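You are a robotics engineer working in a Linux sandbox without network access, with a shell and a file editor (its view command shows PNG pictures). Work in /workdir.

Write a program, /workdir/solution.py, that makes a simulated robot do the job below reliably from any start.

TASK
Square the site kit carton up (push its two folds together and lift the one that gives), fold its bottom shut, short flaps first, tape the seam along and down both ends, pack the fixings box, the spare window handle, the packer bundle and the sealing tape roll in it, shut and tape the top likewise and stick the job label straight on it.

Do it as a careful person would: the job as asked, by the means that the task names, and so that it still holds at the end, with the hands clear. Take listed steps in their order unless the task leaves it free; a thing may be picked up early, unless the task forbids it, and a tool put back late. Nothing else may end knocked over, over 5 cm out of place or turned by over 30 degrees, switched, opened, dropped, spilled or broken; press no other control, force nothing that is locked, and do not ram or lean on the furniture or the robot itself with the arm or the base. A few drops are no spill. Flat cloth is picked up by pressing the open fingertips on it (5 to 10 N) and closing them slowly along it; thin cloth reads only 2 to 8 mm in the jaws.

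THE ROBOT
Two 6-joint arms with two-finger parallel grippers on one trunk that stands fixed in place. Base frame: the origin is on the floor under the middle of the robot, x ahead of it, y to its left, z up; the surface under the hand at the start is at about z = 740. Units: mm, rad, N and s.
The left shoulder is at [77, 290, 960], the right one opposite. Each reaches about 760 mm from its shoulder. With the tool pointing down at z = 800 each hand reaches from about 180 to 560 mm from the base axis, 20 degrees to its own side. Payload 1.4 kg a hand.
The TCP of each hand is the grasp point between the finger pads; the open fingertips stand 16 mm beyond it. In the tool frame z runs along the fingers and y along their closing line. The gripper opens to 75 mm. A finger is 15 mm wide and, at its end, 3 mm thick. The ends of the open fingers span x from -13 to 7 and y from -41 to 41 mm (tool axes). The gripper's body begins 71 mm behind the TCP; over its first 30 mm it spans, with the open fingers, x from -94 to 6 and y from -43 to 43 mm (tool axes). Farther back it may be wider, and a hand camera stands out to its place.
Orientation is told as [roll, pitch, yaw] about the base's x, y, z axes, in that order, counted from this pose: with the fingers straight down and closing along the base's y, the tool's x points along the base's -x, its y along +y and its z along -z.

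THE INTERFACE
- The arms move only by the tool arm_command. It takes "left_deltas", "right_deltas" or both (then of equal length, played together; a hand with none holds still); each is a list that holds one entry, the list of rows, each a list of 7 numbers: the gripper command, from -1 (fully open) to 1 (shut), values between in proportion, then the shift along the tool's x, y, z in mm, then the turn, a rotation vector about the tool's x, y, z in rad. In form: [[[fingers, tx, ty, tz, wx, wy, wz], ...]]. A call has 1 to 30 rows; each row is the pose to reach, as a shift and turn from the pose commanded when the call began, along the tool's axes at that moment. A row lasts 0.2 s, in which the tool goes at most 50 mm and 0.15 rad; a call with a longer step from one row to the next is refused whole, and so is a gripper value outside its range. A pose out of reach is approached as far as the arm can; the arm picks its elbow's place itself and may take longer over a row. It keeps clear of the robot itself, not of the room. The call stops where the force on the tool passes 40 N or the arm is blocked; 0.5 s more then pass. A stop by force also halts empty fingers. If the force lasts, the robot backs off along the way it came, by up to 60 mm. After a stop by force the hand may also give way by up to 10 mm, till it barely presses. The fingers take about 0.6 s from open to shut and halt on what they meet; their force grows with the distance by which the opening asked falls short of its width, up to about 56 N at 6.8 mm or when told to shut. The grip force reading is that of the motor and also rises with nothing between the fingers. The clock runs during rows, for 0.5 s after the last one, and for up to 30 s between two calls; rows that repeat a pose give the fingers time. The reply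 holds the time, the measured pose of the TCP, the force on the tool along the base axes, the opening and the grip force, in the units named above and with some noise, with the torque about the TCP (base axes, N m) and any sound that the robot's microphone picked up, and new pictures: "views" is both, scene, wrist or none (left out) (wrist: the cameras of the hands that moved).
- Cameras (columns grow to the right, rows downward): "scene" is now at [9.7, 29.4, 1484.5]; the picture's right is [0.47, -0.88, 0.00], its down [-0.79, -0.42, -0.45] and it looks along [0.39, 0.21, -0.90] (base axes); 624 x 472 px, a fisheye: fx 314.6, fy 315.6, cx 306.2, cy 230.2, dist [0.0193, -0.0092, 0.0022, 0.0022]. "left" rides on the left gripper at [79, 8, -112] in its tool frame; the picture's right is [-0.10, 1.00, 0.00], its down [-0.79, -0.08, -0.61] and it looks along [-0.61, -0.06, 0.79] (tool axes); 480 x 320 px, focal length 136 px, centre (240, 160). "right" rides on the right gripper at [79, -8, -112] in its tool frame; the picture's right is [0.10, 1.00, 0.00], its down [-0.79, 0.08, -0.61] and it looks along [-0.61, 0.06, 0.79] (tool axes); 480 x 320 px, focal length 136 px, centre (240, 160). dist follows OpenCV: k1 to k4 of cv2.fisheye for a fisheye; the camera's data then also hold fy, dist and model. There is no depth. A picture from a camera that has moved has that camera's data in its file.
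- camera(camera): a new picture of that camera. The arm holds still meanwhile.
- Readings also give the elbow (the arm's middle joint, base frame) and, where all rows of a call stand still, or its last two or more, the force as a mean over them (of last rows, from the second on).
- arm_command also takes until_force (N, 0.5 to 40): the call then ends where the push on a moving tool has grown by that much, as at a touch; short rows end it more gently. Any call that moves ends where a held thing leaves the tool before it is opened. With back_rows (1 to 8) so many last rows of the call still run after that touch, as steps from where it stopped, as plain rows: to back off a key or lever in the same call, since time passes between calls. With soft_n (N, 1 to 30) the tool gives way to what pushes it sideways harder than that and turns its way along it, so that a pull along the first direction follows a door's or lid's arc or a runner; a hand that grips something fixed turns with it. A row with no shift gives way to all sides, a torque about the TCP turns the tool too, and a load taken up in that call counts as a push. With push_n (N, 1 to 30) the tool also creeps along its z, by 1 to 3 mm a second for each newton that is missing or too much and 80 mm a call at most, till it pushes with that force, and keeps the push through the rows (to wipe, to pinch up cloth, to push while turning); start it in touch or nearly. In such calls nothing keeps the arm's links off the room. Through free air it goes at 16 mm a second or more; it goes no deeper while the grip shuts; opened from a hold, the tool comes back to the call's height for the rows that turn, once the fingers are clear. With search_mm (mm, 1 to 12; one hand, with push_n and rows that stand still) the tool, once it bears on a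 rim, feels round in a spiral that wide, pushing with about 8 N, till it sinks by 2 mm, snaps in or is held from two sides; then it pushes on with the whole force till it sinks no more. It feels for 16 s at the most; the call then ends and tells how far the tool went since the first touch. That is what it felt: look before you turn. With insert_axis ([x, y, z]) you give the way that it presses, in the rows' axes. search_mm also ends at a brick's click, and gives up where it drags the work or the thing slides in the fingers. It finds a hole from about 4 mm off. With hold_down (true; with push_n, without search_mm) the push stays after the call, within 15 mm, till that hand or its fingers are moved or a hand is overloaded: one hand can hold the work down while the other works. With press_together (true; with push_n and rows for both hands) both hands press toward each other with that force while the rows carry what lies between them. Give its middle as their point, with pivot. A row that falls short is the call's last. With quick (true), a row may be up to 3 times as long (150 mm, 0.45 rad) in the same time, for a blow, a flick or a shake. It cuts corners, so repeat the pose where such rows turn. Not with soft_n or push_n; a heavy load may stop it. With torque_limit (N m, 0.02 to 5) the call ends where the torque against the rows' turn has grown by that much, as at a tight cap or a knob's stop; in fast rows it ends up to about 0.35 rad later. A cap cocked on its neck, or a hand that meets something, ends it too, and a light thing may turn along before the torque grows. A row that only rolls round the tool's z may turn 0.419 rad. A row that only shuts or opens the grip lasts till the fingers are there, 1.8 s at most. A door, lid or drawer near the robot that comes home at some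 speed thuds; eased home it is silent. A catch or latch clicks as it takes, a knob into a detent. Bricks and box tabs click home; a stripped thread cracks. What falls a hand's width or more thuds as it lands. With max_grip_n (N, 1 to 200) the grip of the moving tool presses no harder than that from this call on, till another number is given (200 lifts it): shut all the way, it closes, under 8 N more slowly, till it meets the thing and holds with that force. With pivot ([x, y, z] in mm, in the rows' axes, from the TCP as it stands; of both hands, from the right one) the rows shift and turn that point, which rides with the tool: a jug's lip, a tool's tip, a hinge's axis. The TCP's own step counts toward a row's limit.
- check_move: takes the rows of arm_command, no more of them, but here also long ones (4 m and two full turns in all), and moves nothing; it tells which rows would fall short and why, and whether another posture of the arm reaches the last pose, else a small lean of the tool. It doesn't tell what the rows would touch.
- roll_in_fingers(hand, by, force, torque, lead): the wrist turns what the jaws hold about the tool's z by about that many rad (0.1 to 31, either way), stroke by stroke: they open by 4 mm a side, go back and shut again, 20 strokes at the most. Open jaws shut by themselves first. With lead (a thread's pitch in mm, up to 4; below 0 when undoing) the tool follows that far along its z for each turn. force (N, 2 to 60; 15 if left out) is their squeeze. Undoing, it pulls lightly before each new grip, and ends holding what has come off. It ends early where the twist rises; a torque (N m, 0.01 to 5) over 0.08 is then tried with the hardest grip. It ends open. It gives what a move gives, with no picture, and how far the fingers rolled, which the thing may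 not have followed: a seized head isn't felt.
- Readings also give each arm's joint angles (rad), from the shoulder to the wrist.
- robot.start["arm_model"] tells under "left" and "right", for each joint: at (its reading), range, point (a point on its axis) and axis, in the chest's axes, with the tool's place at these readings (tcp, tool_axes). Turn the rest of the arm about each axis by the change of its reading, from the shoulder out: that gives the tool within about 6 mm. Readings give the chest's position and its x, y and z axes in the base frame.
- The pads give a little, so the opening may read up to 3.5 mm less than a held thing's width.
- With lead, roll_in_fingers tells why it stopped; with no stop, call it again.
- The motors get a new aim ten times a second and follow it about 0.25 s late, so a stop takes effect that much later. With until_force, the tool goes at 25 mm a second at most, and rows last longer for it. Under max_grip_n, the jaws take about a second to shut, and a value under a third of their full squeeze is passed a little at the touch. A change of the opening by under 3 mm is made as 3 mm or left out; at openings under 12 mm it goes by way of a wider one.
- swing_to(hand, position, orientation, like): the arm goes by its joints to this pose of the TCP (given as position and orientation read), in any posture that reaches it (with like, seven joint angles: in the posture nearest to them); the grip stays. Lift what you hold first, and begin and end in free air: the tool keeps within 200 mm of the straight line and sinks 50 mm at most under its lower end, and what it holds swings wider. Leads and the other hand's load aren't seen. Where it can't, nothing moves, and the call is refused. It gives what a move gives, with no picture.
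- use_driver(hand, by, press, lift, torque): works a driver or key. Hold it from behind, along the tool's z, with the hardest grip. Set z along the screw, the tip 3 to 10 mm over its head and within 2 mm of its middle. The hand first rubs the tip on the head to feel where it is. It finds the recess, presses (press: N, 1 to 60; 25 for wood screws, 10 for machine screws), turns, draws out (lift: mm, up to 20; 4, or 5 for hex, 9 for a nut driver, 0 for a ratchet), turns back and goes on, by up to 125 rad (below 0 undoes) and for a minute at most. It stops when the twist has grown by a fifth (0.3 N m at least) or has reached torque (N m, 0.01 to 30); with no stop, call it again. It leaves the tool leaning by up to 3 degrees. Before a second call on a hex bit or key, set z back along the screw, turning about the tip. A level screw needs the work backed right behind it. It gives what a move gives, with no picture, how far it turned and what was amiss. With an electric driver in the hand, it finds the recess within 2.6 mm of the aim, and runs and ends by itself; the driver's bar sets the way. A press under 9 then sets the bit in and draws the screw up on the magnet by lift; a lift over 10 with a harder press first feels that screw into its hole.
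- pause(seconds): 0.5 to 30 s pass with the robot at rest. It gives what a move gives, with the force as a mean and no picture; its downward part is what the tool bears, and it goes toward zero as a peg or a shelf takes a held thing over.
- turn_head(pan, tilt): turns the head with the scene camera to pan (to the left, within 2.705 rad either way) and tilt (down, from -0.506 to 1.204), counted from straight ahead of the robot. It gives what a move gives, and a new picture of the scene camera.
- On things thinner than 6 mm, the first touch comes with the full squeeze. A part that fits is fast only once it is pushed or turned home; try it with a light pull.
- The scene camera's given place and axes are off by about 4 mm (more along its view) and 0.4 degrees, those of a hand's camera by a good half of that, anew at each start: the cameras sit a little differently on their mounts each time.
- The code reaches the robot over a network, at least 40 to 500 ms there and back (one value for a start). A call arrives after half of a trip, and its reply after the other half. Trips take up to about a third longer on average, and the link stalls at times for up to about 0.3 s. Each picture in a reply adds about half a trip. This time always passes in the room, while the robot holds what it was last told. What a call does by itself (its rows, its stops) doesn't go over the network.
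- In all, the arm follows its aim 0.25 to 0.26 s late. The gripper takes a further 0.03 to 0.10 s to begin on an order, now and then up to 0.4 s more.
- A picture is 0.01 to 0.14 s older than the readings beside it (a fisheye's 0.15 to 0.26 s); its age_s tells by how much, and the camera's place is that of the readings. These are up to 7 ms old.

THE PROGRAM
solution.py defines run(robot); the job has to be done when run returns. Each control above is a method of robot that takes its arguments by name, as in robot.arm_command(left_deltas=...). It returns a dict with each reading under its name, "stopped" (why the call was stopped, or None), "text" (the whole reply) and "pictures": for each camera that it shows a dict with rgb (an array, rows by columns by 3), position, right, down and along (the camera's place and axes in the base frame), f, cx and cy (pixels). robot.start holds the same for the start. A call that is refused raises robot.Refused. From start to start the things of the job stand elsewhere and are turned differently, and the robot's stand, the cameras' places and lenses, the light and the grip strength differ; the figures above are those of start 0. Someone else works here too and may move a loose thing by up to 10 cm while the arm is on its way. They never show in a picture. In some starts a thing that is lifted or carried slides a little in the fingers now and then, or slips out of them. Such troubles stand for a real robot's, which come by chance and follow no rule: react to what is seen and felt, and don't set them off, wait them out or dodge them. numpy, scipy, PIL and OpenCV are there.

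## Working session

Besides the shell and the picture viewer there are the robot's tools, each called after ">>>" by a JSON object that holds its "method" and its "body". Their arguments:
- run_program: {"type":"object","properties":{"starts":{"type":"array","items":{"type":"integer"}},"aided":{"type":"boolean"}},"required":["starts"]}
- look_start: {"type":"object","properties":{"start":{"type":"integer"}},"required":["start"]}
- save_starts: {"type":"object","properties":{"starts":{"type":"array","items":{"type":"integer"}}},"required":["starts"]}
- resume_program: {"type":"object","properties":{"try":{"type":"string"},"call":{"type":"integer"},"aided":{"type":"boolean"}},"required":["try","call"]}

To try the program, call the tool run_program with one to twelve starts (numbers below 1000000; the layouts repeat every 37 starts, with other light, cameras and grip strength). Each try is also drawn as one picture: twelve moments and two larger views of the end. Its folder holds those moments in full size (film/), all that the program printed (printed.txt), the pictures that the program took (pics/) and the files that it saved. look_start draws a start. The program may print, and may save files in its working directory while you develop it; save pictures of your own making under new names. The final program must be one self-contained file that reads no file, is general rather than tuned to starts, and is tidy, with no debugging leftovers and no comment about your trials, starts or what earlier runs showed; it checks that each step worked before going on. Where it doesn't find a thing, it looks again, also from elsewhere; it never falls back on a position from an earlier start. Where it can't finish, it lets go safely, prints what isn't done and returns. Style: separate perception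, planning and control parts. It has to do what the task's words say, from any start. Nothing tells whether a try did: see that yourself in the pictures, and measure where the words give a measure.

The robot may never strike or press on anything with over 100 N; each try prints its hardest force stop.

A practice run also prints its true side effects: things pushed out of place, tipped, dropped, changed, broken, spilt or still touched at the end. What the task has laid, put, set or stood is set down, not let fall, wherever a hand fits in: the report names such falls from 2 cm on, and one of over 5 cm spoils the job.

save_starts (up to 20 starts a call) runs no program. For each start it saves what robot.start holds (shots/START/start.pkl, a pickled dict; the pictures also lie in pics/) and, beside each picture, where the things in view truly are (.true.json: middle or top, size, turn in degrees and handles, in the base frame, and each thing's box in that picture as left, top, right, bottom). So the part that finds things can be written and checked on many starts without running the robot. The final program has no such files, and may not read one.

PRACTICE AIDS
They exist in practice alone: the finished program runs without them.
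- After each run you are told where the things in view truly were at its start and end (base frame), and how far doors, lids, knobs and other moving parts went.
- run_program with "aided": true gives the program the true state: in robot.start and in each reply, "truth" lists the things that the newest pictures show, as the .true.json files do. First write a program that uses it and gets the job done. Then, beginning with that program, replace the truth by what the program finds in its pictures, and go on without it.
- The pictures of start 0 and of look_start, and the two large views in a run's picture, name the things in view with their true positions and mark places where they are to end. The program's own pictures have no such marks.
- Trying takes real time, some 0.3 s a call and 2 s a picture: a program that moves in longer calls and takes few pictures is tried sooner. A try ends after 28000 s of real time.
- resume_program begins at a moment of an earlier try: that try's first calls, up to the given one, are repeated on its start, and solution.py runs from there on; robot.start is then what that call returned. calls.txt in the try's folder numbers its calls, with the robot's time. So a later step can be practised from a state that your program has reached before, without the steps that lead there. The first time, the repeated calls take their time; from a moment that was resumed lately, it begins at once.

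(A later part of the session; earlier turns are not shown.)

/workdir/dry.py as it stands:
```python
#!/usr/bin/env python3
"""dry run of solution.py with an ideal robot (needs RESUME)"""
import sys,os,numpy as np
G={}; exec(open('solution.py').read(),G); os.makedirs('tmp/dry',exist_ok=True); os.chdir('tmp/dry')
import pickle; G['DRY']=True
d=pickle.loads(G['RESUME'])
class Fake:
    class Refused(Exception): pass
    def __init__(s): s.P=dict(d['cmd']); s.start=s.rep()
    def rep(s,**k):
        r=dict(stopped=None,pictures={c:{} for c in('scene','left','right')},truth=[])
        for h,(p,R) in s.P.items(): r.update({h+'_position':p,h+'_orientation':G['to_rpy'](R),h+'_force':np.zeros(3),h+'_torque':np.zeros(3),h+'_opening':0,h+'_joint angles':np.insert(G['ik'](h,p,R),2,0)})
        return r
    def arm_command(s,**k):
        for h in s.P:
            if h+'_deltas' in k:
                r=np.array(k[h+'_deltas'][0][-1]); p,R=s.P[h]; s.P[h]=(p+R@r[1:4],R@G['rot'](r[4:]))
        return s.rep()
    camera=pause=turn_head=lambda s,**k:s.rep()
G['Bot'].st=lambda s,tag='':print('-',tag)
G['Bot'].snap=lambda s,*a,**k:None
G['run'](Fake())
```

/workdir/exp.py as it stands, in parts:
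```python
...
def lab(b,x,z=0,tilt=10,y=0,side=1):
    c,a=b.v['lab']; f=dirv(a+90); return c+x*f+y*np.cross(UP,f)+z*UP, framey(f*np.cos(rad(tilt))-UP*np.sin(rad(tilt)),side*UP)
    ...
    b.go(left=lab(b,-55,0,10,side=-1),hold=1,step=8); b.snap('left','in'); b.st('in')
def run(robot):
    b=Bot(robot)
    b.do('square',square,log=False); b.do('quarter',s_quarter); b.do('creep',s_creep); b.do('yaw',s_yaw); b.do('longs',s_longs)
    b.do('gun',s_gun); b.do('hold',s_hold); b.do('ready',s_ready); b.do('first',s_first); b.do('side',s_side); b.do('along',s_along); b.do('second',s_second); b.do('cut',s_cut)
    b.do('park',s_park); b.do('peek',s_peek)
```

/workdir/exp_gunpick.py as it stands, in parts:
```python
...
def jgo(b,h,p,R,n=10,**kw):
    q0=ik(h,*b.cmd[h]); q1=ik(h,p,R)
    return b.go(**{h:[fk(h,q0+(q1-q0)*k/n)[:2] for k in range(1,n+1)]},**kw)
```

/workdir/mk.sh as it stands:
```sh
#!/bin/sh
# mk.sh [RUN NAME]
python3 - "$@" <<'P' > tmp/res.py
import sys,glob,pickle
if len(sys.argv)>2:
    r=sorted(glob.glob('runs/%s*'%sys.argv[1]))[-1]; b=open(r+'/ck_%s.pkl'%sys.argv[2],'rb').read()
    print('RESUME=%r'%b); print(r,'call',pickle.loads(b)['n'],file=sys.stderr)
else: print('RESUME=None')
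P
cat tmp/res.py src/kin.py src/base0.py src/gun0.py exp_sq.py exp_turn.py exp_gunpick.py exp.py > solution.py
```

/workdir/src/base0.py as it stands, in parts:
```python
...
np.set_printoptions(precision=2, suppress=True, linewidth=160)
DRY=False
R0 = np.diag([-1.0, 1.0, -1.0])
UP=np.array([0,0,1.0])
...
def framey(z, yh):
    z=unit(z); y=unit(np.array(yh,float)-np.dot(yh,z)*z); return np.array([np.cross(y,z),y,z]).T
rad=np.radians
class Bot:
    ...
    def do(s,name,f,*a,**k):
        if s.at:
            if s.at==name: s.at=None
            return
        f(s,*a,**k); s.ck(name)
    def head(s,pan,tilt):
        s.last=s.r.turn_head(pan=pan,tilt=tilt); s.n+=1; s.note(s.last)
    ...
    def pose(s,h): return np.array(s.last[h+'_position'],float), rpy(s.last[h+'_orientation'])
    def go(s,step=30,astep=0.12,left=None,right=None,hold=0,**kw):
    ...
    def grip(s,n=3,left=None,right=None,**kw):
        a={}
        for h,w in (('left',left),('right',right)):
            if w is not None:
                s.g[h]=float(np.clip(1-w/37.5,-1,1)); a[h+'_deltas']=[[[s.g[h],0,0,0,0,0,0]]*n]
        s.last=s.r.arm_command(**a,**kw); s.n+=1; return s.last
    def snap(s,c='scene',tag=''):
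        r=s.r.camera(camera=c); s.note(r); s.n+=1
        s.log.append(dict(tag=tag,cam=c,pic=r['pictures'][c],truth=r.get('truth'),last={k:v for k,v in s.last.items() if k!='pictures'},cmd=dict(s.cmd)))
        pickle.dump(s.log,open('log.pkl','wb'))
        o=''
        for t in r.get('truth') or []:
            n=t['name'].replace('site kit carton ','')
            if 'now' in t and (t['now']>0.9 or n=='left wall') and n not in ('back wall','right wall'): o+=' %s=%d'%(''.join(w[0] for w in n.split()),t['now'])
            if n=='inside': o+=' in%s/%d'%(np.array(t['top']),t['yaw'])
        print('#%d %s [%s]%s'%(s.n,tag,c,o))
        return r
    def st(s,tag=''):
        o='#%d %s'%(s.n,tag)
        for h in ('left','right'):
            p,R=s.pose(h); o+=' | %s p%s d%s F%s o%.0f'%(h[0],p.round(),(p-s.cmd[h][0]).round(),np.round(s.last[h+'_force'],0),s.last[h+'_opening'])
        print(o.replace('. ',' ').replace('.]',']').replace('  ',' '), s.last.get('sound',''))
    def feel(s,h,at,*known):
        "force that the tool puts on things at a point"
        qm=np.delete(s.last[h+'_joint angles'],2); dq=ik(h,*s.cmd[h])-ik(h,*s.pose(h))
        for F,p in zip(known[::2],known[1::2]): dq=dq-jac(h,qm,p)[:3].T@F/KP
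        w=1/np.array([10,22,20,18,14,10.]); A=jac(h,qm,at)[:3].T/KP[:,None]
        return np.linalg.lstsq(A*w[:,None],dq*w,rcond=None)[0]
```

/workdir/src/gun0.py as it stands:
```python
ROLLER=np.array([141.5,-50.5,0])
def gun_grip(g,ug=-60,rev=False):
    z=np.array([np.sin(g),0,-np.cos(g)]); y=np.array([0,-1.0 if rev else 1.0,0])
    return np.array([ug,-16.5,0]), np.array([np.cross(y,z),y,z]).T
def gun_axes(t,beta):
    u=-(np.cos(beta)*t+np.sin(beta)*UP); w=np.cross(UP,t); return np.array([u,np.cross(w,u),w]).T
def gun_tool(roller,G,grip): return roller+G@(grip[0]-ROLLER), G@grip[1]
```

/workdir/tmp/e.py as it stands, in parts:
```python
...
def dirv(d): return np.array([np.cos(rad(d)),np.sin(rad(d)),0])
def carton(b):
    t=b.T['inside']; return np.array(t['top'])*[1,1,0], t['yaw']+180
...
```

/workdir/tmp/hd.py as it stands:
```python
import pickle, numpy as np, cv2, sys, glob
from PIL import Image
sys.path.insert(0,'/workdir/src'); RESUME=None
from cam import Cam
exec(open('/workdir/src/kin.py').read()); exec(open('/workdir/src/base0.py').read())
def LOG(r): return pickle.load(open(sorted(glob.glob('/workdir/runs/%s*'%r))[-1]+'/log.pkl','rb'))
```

>>> {"method": "resume_program", "body": {"try": "runs/042_start3", "call": 216, "aided": true}}

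```text
start 3: the program ran to its end; ended at 545 s after 16 calls; force stops 0; side effects: none; picture: runs/043_start3/film.png
truly, at the start (base frame, mm): fixings box middle [391.0, 160.0, 756.0], turned 27.0 degrees; site kit carton inside top [413.0, -34.0, 818.0], turned -91.0 degrees; spare window handle middle [500.0, 365.0, 749.0], turned 68.0 degrees; packer bundle middle [597.0, 163.0, 752.0], turned 154.0 degrees; sealing tape roll middle [398.0, 319.0, 750.0], turned -102.0 degrees; job label middle [707.0, 185.0, 815.0], turned -100.0 degrees; site kit carton front bottom flap middle [369.0, -33.0, 742.0], turned to 0.0 degrees (shut 90.0, open 0.0); site kit carton left bottom flap middle [373.0, 2.0, 748.0], turned to 0.0 degrees (shut 90.0, open 0.0); site kit carton back bottom flap middle [367.0, -183.0, 751.0], turned to 0.0 degrees (shut 90.0, open 0.0); site kit carton left wall middle [456.0, 1.0, 748.0], turned to 2.0 degrees (shut 90.0, open 0.0); site kit carton back wall middle [453.0, -184.0, 751.0], turned to 178.0 degrees (shut 90.0, open 0.0); site kit carton front top flap middle [541.0, -35.0, 742.0], turned to 0.0 degrees (shut 90.0, open 0.0); site kit carton left top flap middle [538.0, 0.0, 748.0], turned to 0.0 degrees (shut 90.0, open 0.0); site kit carton back top flap middle [540.0, -185.0, 751.0], turned to 0.0 degrees (shut 90.0, open 0.0)
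truly, at the end (base frame, mm): fixings box middle [390.0, 162.0, 756.0], turned 24.0 degrees; site kit carton inside top [409.0, 1.0, 906.0], turned 176.0 degrees; spare window handle middle [500.0, 365.0, 749.0], turned 68.0 degrees; packer bundle middle [597.0, 163.0, 752.0], turned 154.0 degrees; sealing tape roll middle [398.0, 319.0, 750.0], turned -102.0 degrees; job label middle [707.0, 185.0, 815.0], turned -100.0 degrees; label feeder middle [732.0, 181.0, 777.0], turned -100.0 degrees; red tape gun middle [403.0, -450.0, 769.0], turned 43.0 degrees; site kit carton back wall middle [399.0, -76.0, 864.0], turned to 91.9 degrees (shut 90.0, open 0.0); site kit carton front bottom flap middle [411.0, 39.0, 912.0], turned to 90.3 degrees (shut 90.0, open 0.0); site kit carton back bottom flap middle [401.0, -37.0, 912.0], turned to 90.2 degrees (shut 90.0, open 0.0); site kit carton back top flap middle [399.0, -75.0, 778.0], turned to 0.5 degrees (shut 90.0, open 0.0); site kit carton right bottom flap middle [333.0, 5.0, 908.0], turned to 90.0 degrees (shut 90.0, open 0.0); site kit carton right wall middle [295.0, 8.0, 864.0], turned to 88.1 degrees (shut 90.0, open 0.0); site kit carton right top flap middle [295.0, 8.0, 782.0], turned to 0.0 degrees (shut 90.0, open 0.0); leaflet middle [885.0, -191.0, 873.0], turned -89.0 degrees
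truly, parts that move: site kit carton front bottom flap turns from 90 (shut) to 0 (open) degrees: 0 at the start, 0 to 90.3 on the way, 90.3 at the end; site kit carton left bottom flap turns from 90 (shut) to 0 (open) degrees: 0 at the start, 0 to 90.1 on the way, 90 at the end; site kit carton back bottom flap turns from 90 (shut) to 0 (open) degrees: 0 at the start, 0 to 90.3 on the way, 90.2 at the end; site kit carton left wall turns from 90 (shut) to 0 (open) degrees: 2 at the start, 2 to 88.1 on the way, 88.1 at the end; site kit carton back wall turns from 90 (shut) to 0 (open) degrees: 178 at the start, 91.8 to 178 on the way, 91.9 at the end; site kit carton front top flap turns from 90 (shut) to 0 (open) degrees: 0 at the start, 0 to 2.3 on the way, 1.9 at the end; site kit carton left top flap turns from 90 (shut) to 0 (open) degrees: 0 at the start, 0 to 0.1 on the way, 0.1 at the end; site kit carton back top flap turns from 90 (shut) to 0 (open) degrees: 0 at the start, 0 to 0.5 on the way, 0.5 at the end
#224  [scene] in[409.   1. 906.]/176 lw=88 lbf=90 bbf=90 fbf=90 rbf=90
== ck park 224
{'name': 'job label', 'centre': [707.0, 185.0, 815.0], 'size': [76.0, 114.0, 0.0], 'yaw': -100.0, 'tilt': 0, 'foot_top_z': [814.0, 816.0]} {'name': 'label feeder', 'centre': [732.0, 181.0, 777.0], 'size': [120.0, 118.0, 75.0], 'yaw': -100.0, 'tilt': 0, 'foot_top_z': [740.0, 815.0]}
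#228 high [left] in[409.   1. 906.]/176 fbf=90 bbf=90 rbf=90
#230 level [left] in[409.   1. 906.]/176 fbf=90 bbf=90 rbf=90
#230 level | l p[608 204 818] d[-1 2 3] F[-2 -0 2] o40 | r p[ 303 -328 976] d[ 3 2 -4] F[-0 -1 -1] o70 
#232 in [left] in[409.   1. 906.]/176 fbf=90 bbf=90 rbf=90
#232 in | l p[652 197 823] d[-1 3 8] F[-4 0 1] o40 | r p[ 303 -328 976] d[ 3 2 -4] F[ 0 -0 -0] o70 
== ck peek 232
```

```bash
cd /workdir; cat > tmp/v.py <<'E'
"""v.py RUN sel scale x0,y0,x1,y1 [cols] : raw crops"""
import sys; exec(open('/workdir/tmp/hd.py').read())
L=LOG(sys.argv[1]); sc=float(sys.argv[3]); x0,y0,x1,y1=map(int,sys.argv[4].split(',')); idx=[]
for a in sys.argv[2].split(','):
    idx+=[int(a)] if a.lstrip('-').isdigit() else [i for i,e in enumerate(L) if e['cam']==a or e['tag']==a]
cols=int(sys.argv[5]) if len(sys.argv)>5 else len(idx); ims=[]
for i in idx:
    im=cv2.resize(L[i]['pic']['rgb'][y0:y1,x0:x1],None,fx=sc,fy=sc,interpolation=cv2.INTER_CUBIC); cv2.putText(im,'%d %s'%(i,L[i]['tag']),(2,12),0,.45,(255,0,255),1); ims.append(im)
while len(ims)%cols: ims.append(ims[0]*0)
Image.fromarray(np.vstack([np.hstack(ims[i:i+cols]) for i in range(0,len(ims),cols)])).save('/workdir/tmp/m.png')
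E
python3 tmp/v.py 043 left 2.4 140,70,340,270
```

```text
(no output)
```

View /workdir/tmp/m.png

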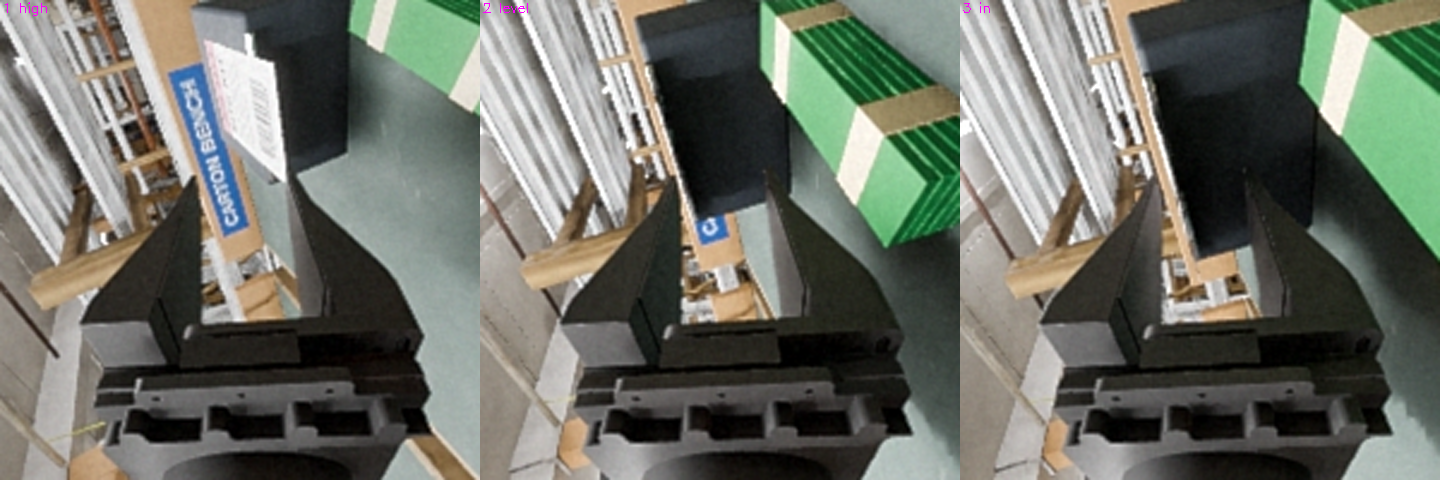

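```bash
cd /workdir; python3 - <<'E'
s=open('exp.py').read()
a=s.index('def run(')
s=s[:a]+'''def ltruth(b,tag):
    b.snap('left',tag); b.snap(tag=tag); t=b.T['job label']; print('   label',t['centre'],t['yaw'],t.get('tilt'),t['foot_top_z'],t['size'],b.last.get('heard')); b.st(tag)
def s_pinch(b):
    b.head(0.2,0.9)
    b.go(left=lab(b,-57,14,10,side=-1),hold=1,step=8); b.grip(left=16); ltruth(b,'ready')
    b.grip(left=0,n=5); ltruth(b,'pinched')
    b.go(left=lab(b,-57,30,10,side=-1),hold=1,step=4); ltruth(b,'up')
    b.go(left=lab(b,-50,60,10,side=-1),hold=1,step=4); ltruth(b,'up')
    b.go(left=lab(b,-50,110,10,side=-1),hold=1,step=6); ltruth(b,'up')
    b.go(left=lab(b,-150,160,10,side=-1),hold=1,step=12); ltruth(b,'free')
'''+s[a:].rstrip()+"; b.do('pinch',s_pinch)\n"
open('exp.py','w').write(s)
E
./mk.sh 043 peek
```

```text
runs/043_start3 call 232
```

>>> {"method": "resume_program", "body": {"try": "runs/043_start3", "call": 232, "aided": true}}

```text
start 3: the program ran to its end; ended at 563 s after 20 calls; force stops 0; side effects: site label is still touched; picture: runs/044_start3/film.png
truly, at the start (base frame, mm): fixings box middle [391.0, 160.0, 756.0], turned 27.0 degrees; site kit carton inside top [413.0, -34.0, 818.0], turned -91.0 degrees; spare window handle middle [500.0, 365.0, 749.0], turned 68.0 degrees; packer bundle middle [597.0, 163.0, 752.0], turned 154.0 degrees; sealing tape roll middle [398.0, 319.0, 750.0], turned -102.0 degrees; job label middle [707.0, 185.0, 815.0], turned -100.0 degrees; site kit carton front bottom flap middle [369.0, -33.0, 742.0], turned to 0.0 degrees (shut 90.0, open 0.0); site kit carton left bottom flap middle [373.0, 2.0, 748.0], turned to 0.0 degrees (shut 90.0, open 0.0);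 site kit carton back bottom flap middle [367.0, -183.0, 751.0], turned to 0.0 degrees (shut 90.0, open 0.0); site kit carton left wall middle [456.0, 1.0, 748.0], turned to 2.0 degrees (shut 90.0, open 0.0); site kit carton back wall middle [453.0, -184.0, 751.0], turned to 178.0 degrees (shut 90.0, open 0.0); site kit carton front top flap middle [541.0, -35.0, 742.0], turned to 0.0 degrees (shut 90.0, open 0.0); site kit carton left top flap middle [538.0, 0.0, 748.0], turned to 0.0 degrees (shut 90.0, open 0.0); site kit carton back top flap middle [540.0, -185.0, 751.0], turned to 0.0 degrees (shut 90.0, open 0.0)
truly, at the end (base frame, mm): fixings box middle [390.0, 162.0, 756.0], turned 24.0 degrees; site kit carton inside top [409.0, 1.0, 906.0], turned 176.0 degrees; spare window handle middle [500.0, 365.0, 749.0], turned 68.0 degrees; packer bundle middle [597.0, 163.0, 752.0], turned 154.0 degrees; sealing tape roll middle [398.0, 319.0, 750.0], turned -102.0 degrees; job label middle [609.0, 200.0, 925.0], turned -100.0 degrees; site kit carton front bottom flap middle [411.0, 39.0, 912.0], turned to 90.3 degrees (shut 90.0, open 0.0); label feeder middle [729.0, 182.0, 777.0], turned -99.0 degrees; red tape gun middle [403.0, -450.0, 769.0], turned 43.0 degrees; site kit carton back wall middle [399.0, -76.0, 864.0], turned to 91.9 degrees (shut 90.0, open 0.0); site kit carton back bottom flap middle [401.0, -37.0, 912.0], turned to 90.2 degrees (shut 90.0, open 0.0); site kit carton right bottom flap middle [333.0, 5.0, 908.0], turned to 90.0 degrees (shut 90.0, open 0.0); site kit carton back top flap middle [399.0, -75.0, 778.0], turned to 0.5 degrees (shut 90.0, open 0.0); site kit carton right wall middle [295.0, 8.0, 864.0], turned to 88.1 degrees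 (shut 90.0, open 0.0); site kit carton right top flap middle [295.0, 8.0, 782.0], turned to 0.0 degrees (shut 90.0, open 0.0)
truly, parts that move: site kit carton front bottom flap turns from 90 (shut) to 0 (open) degrees: 0 at the start, 0 to 90.3 on the way, 90.3 at the end; site kit carton left bottom flap turns from 90 (shut) to 0 (open) degrees: 0 at the start, 0 to 90 on the way, 90 at the end; site kit carton back bottom flap turns from 90 (shut) to 0 (open) degrees: 0 at the start, 0 to 90.2 on the way, 90.2 at the end; site kit carton left wall turns from 90 (shut) to 0 (open) degrees: 2 at the start, 2 to 88.1 on the way, 88.1 at the end; site kit carton back wall turns from 90 (shut) to 0 (open) degrees: 178 at the start, 91.9 to 178 on the way, 91.9 at the end; site kit carton front top flap turns from 90 (shut) to 0 (open) degrees: 0 at the start, 0 to 0 on the way, 0 at the end; site kit carton left top flap turns from 90 (shut) to 0 (open) degrees: 0 at the start, 0 to 0.1 on the way, 0.1 at the end; site kit carton back top flap turns from 90 (shut) to 0 (open) degrees: 0 at the start, 0 to 0.5 on the way, 0.5 at the end
#236 ready [left] in[409.   1. 906.]/176 fbf=90 bbf=90 rbf=90
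#237 ready [scene] in[409.   1. 906.]/176 fbf=90 bbf=90 rbf=90
   label [707.0, 185.0, 815.0] -100.0 0 [814.0, 816.0] [76.0, 114.0, 0.0] None
#237 ready | l p[651 196 832] d[1 1 3] F[ 1 0 -2] o16 | r p[ 303 -328 977] d[ 3 1 -3] F[ 0 -1 0] o70 
#239 pinched [left] in[409.   1. 906.]/176 fbf=90 bbf=90 rbf=90
#240 pinched [scene] in[409.   1. 906.]/176 fbf=90 bbf=90 rbf=90
   label [707.0, 185.0, 817.0] -100.0 1 [815.0, 819.0] [76.0, 114.0, 0.0] None
#240 pinched | l p[652 196 836] d[1 2 7] F[1 0 0] o4 | r p[ 303 -328 977] d[ 3 1 -3] F[ 0 1 -1] o70 
#242 up [left] in[409.   1. 906.]/176 fbf=90 bbf=90 rbf=90
#243 up [scene] in[409.   1. 906.]/176 fbf=90 bbf=90 rbf=90
   label [707.0, 185.0, 818.0] -100.0 0 [815.0, 820.0] [76.0, 114.0, 0.0] None
#243 up | l p[652 196 838] d[ 1 1 -7] F[ 8 -2 -4] o4 | r p[ 303 -328 977] d[ 3 1 -3] F[ 1 -0 -0] o70 
#245 up [left] in[409.   1. 906.]/176 fbf=90 bbf=90 rbf=90
#246 up [scene] in[409.   1. 906.]/176 fbf=90 bbf=90 rbf=90
   label [705.0, 185.0, 822.0] -100.0 0 [815.0, 829.0] [76.0, 114.0, 0.0] None
#246 up | l p[652 196 841] d[ -6  2 -34] F[ 6 -2 -6] o5 | r p[ 303 -328 977] d[ 3 1 -3] F[-0 -0 -0] o70 
#248 up [left] in[409.   1. 906.]/176 fbf=90 bbf=90 rbf=90
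#249 up [scene] in[409.   1. 906.]/176 fbf=90 bbf=90 rbf=90
   label [709.0, 186.0, 875.0] -100.0 30 [848.0, 902.0] [76.0, 114.0, 0.0] None
#249 up | l p[658 195 918] d[ 1 1 -7] F[ 2 0 -3] o0 | r p[ 303 -328 977] d[ 3 2 -3] F[ 0 -0 -1] o70 
#251 free [left] in[409.   1. 906.]/176 fbf=90 bbf=90 rbf=90
#252 free [scene] in[409.   1. 906.]/176 fbf=90 bbf=90 rbf=90
   label [609.0, 200.0, 925.0] -100.0 31 [897.0, 952.0] [76.0, 114.0, 0.0] None
#252 free | l p[560 210 967] d[ 1 -1 -8] F[ 2 -1 -1] o0 | r p[ 303 -328 977] d[ 3 2 -3] F[-0 0 0] o70 
== ck pinch 252
```

```bash
cd /workdir; python3 tmp/v.py 044 left 1.6 90,30,390,270 3
```

```text
(no output)
```

View /workdir/tmp/m.png

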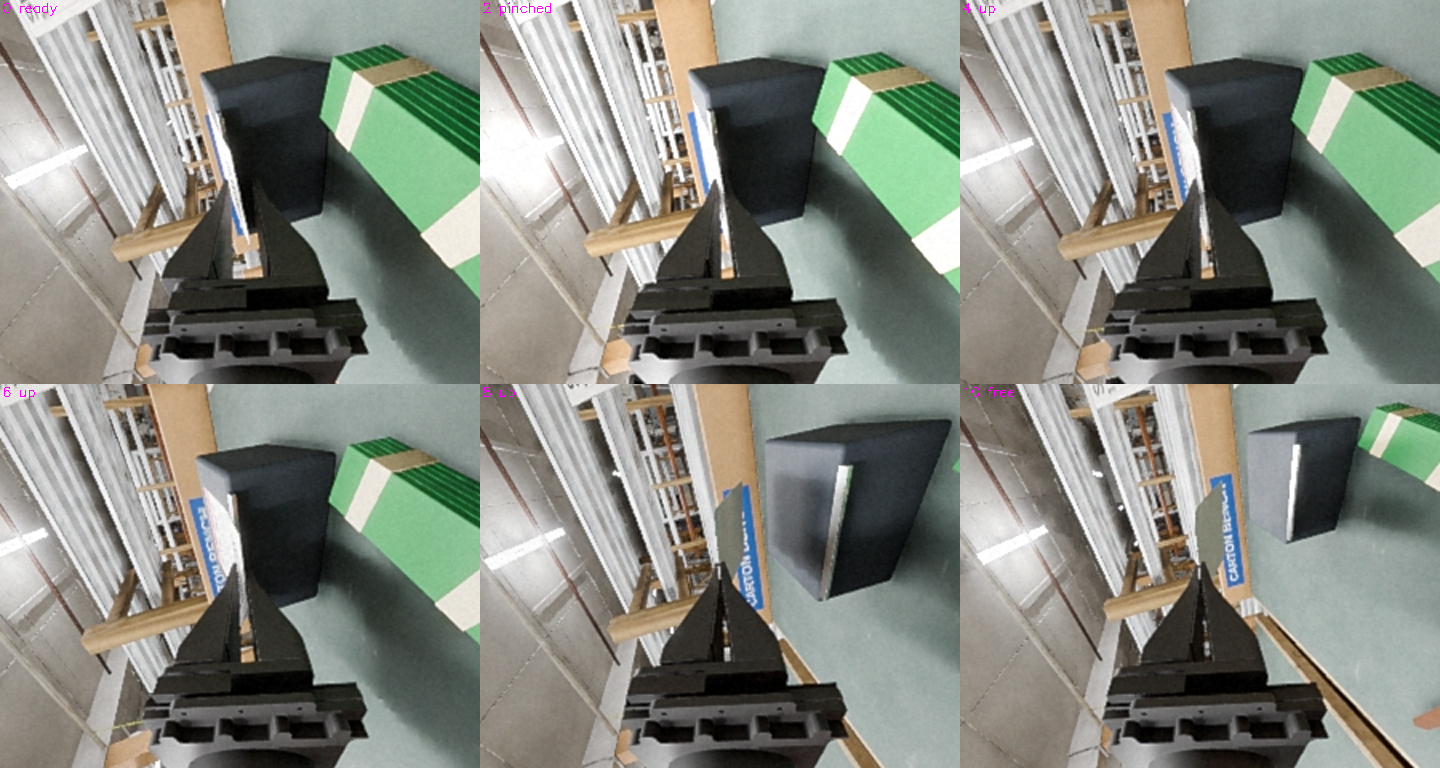

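```bash
cd /workdir
python3 - <<'E'
s=open('exp.py').read()
a=s.index('def run(')
s=s[:a]+'''def s_lay(b):
    b.head(0.1,1.05); c,a=carton(b); e=dirv(a); e*=np.sign(e[0]); m=np.cross(UP,e); top=915.5+11
    def at(x,z,tl): return c+x*e+36*m+(top+z)*UP, framey(e*np.cos(rad(tl))-UP*np.sin(rad(tl)),-UP)
    b.go(left=(b.cmd['left'][0]+[-100,-50,40],b.cmd['left'][1])); jgo(b,'left',*at(-48,80,5)); ltruth(b,'above')
    for w in ((-48,60,5),(-48,45,5),(-51,32,12),(-55,18,22),(-57,4,28)): b.go(left=at(*w),step=4,astep=0.04,hold=1); ltruth(b,'lay')
    b.grip(left=10); ltruth(b,'open')
    for w in ((-67,6,28),(-80,8,28),(-100,15,28)): b.go(left=at(*w),step=4,hold=1); ltruth(b,'out')
'''+s[a:].rstrip()+"; b.do('lay',s_lay)\n"
s=s.replace("b.snap('left',tag); b.snap(tag=tag); t=b.T['job label']; print('   label',t['centre'],t['yaw'],t.get('tilt'),t['foot_top_z'],t['size'],b.last.get('heard')); b.st(tag)","QUIET.append(1); b.snap('left',tag); b.snap(tag=tag); QUIET.pop(); t=b.T['job label']; print(tag,'label',t['centre'],t['yaw'],t.get('tilt'),t['foot_top_z'],b.last.get('heard'),'hand',b.pose('left')[0].round(),b.feel('left',b.pose('left')[0]).round(1),'carton',b.T['inside']['top'])")
open('exp.py','w').write(s)
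s=open('src/base0.py').read()
s=s.replace("DRY=False","DRY=False; QUIET=[]").replace("        print('#%d %s [%s]%s'%(s.n,tag,c,o))","        if not QUIET: print('#%d %s [%s]%s'%(s.n,tag,c,o))")
open('src/base0.py','w').write(s)
E
./mk.sh 044 pinch;  ./dry.py | grep '!'
```

```text
   !margin left -0.02 [354.65  40.89 930.5 ]
   !margin left -0.04 [344.67  41.59 932.5 ]
   !margin left -0.08 [331.71  42.49 934.5 ]
   !margin left -0.15 [311.75  43.89 941.5 ]runs/044_start3 call 252
```

>>> {"method": "resume_program", "body": {"try": "runs/044_start3", "call": 252, "aided": true}}

```text
start 3: the program ran to its end; ended at 586 s after 32 calls; force stops 0; side effects: site label is still touched; site carton front bottom is still touched; picture: runs/045_start3/film.png
truly, at the start (base frame, mm): fixings box middle [391.0, 160.0, 756.0], turned 27.0 degrees; site kit carton inside top [413.0, -34.0, 818.0], turned -91.0 degrees; spare window handle middle [500.0, 365.0, 749.0], turned 68.0 degrees; packer bundle middle [597.0, 163.0, 752.0], turned 154.0 degrees; sealing tape roll middle [398.0, 319.0, 750.0], turned -102.0 degrees; job label middle [707.0, 185.0, 815.0], turned -100.0 degrees; site kit carton front bottom flap middle [369.0, -33.0, 742.0], turned to 0.0 degrees (shut 90.0, open 0.0); site kit carton left bottom flap middle [373.0, 2.0, 748.0], turned to 0.0 degrees (shut 90.0, open 0.0); site kit carton back bottom flap middle [367.0, -183.0, 751.0], turned to 0.0 degrees (shut 90.0, open 0.0); site kit carton left wall middle [456.0, 1.0, 748.0], turned to 2.0 degrees (shut 90.0, open 0.0); site kit carton back wall middle [453.0, -184.0, 751.0], turned to 178.0 degrees (shut 90.0, open 0.0); site kit carton front top flap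 middle [541.0, -35.0, 742.0], turned to 0.0 degrees (shut 90.0, open 0.0); site kit carton left top flap middle [538.0, 0.0, 748.0], turned to 0.0 degrees (shut 90.0, open 0.0); site kit carton back top flap middle [540.0, -185.0, 751.0], turned to 0.0 degrees (shut 90.0, open 0.0)
truly, at the end (base frame, mm): site kit carton middle [414.0, 75.0, 864.0], turned 176.0 degrees; fixings box middle [390.0, 162.0, 756.0], turned 24.0 degrees; site kit carton inside top [409.0, -1.0, 906.0], turned 176.0 degrees; spare window handle middle [500.0, 365.0, 749.0], turned 68.0 degrees; packer bundle middle [597.0, 163.0, 752.0], turned 154.0 degrees; sealing tape roll middle [398.0, 319.0, 750.0], turned -102.0 degrees; job label middle [408.0, 42.0, 922.0], turned -94.0 degrees; site kit carton right bottom flap middle [333.0, 2.0, 908.0], turned to 90.0 degrees (shut 90.0, open 0.0); site kit carton front bottom flap middle [412.0, 37.0, 912.0], turned to 90.3 degrees (shut 90.0, open 0.0); site kit carton right wall middle [295.0, 6.0, 864.0], turned to 88.1 degrees (shut 90.0, open 0.0); site kit carton back bottom flap middle [402.0, -40.0, 912.0], turned to 90.2 degrees (shut 90.0, open 0.0); site kit carton back wall middle [400.0, -78.0, 864.0], turned to 91.9 degrees (shut 90.0, open 0.0); site kit carton right top flap middle [295.0, 6.0, 782.0], turned to 0.0 degrees (shut 90.0, open 0.0); site kit carton back top flap middle [400.0, -78.0, 778.0], turned to 0.5 degrees (shut 90.0, open 0.0); red tape gun middle [403.0, -450.0, 769.0], turned 43.0 degrees; label feeder middle [729.0, 182.0, 777.0], turned -99.0 degrees
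truly, parts that move: site kit carton front bottom flap turns from 90 (shut) to 0 (open) degrees: 0 at the start, 0 to 90.3 on the way, 90.3 at the end; site kit carton left bottom flap turns from 90 (shut) to 0 (open) degrees: 0 at the start, 0 to 0 on the way, 0 at the end; site kit carton back bottom flap turns from 90 (shut) to 0 (open) degrees: 0 at the start, 0 to 90.2 on the way, 90.2 at the end; site kit carton left wall turns from 90 (shut) to 0 (open) degrees: 2 at the start, 2 to 2 on the way, 2 at the end; site kit carton back wall turns from 90 (shut) to 0 (open) degrees: 178 at the start, 91.9 to 178 on the way, 91.9 at the end; site kit carton front top flap turns from 90 (shut) to 0 (open) degrees: 0 at the start, 0 to 0 on the way, 0 at the end; site kit carton left top flap turns from 90 (shut) to 0 (open) degrees: 0 at the start, 0 to 0 on the way, 0 at the end; site kit carton back top flap turns from 90 (shut) to 0 (open) degrees: 0 at the start, 0 to 0.5 on the way, 0.5 at the end
above label [418.0, 40.0, 973.0] -95.0 25 [949.0, 997.0] None hand [ 364.   38. 1007.] [-1.9  1.2  1. ] carton [409.0, 1.0, 906.0]
lay label [418.0, 40.0, 955.0] -94.0 25 [931.0, 979.0] None hand [364.  38. 988.] [-0.5  0.5  0.6] carton [409.0, 1.0, 906.0]
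lay label [418.0, 40.0, 940.0] -94.0 24 [917.0, 964.0] None hand [364.  38. 974.] [-0.6  0.5  0.7] carton [409.0, 1.0, 906.0]
lay label [415.0, 45.0, 930.0] -94.0 16 [914.0, 945.0] None hand [360.  43. 953.] [ 1.6 -1.1 -0.5] carton [409.0, 1.0, 906.0]
lay label [409.0, 43.0, 925.0] -95.0 8 [913.0, 936.0] None hand [355.  43. 942.] [ 2.3 -1.2 -1.8] carton [408.0, 1.0, 906.0]
   !margin left -0.02 [354.65  40.89 930.5 ]
lay label [411.0, 39.0, 925.0] -96.0 5 [914.0, 936.0] None hand [359.  39. 942.] [-2.5  1.5 -1. ] carton [411.0, -3.0, 906.0]
open label [410.0, 40.0, 922.0] -94.0 7 [914.0, 931.0] None hand [359.  38. 942.] [-2.   1.1 -1.1] carton [411.0, -3.0, 906.0]
   !margin left -0.04 [344.67  41.59 932.5 ]
   NOTE left hand out of reach, approached as far as the arm can row 1 (row 1: joint 6 at its end (1 is at the shoulder); short by 5.0 mm and 0.017 rad)
out label [410.0, 40.0, 922.0] -94.0 7 [914.0, 931.0] None hand [359.  38. 942.] [ 1.   0.2 -0.7] carton [411.0, -3.0, 906.0]
   !margin left -0.08 [331.71  42.49 934.5 ]
   NOTE left hand out of reach, approached as far as the arm can row 4 (row 4: joint 6 at its end (1 is at the shoulder); short by 6.0 mm and 0.017 rad)
out label [409.0, 41.0, 922.0] -94.0 7 [914.0, 931.0] None hand [355.  40. 942.] [-1.1  0.6 -0.9] carton [410.0, -2.0, 906.0]
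   !margin left -0.15 [311.75  43.89 941.5 ]
   NOTE left hand out of reach, approached as far as the arm can row 3 (row 3: joint 6 at its end (1 is at the shoulder); short by 6.0 mm and 0.017 rad)
out label [408.0, 42.0, 922.0] -94.0 6 [914.0, 930.0] None hand [350.  41. 942.] [-2.2  1.   0.1] carton [409.0, -1.0, 906.0]
== ck lay 284
```

```bash
cd /workdir; python3 tmp/v.py 045 0,4,8,10,12,14,16,18 1.5 120,30,360,270 4
```

```text
(no output)
```

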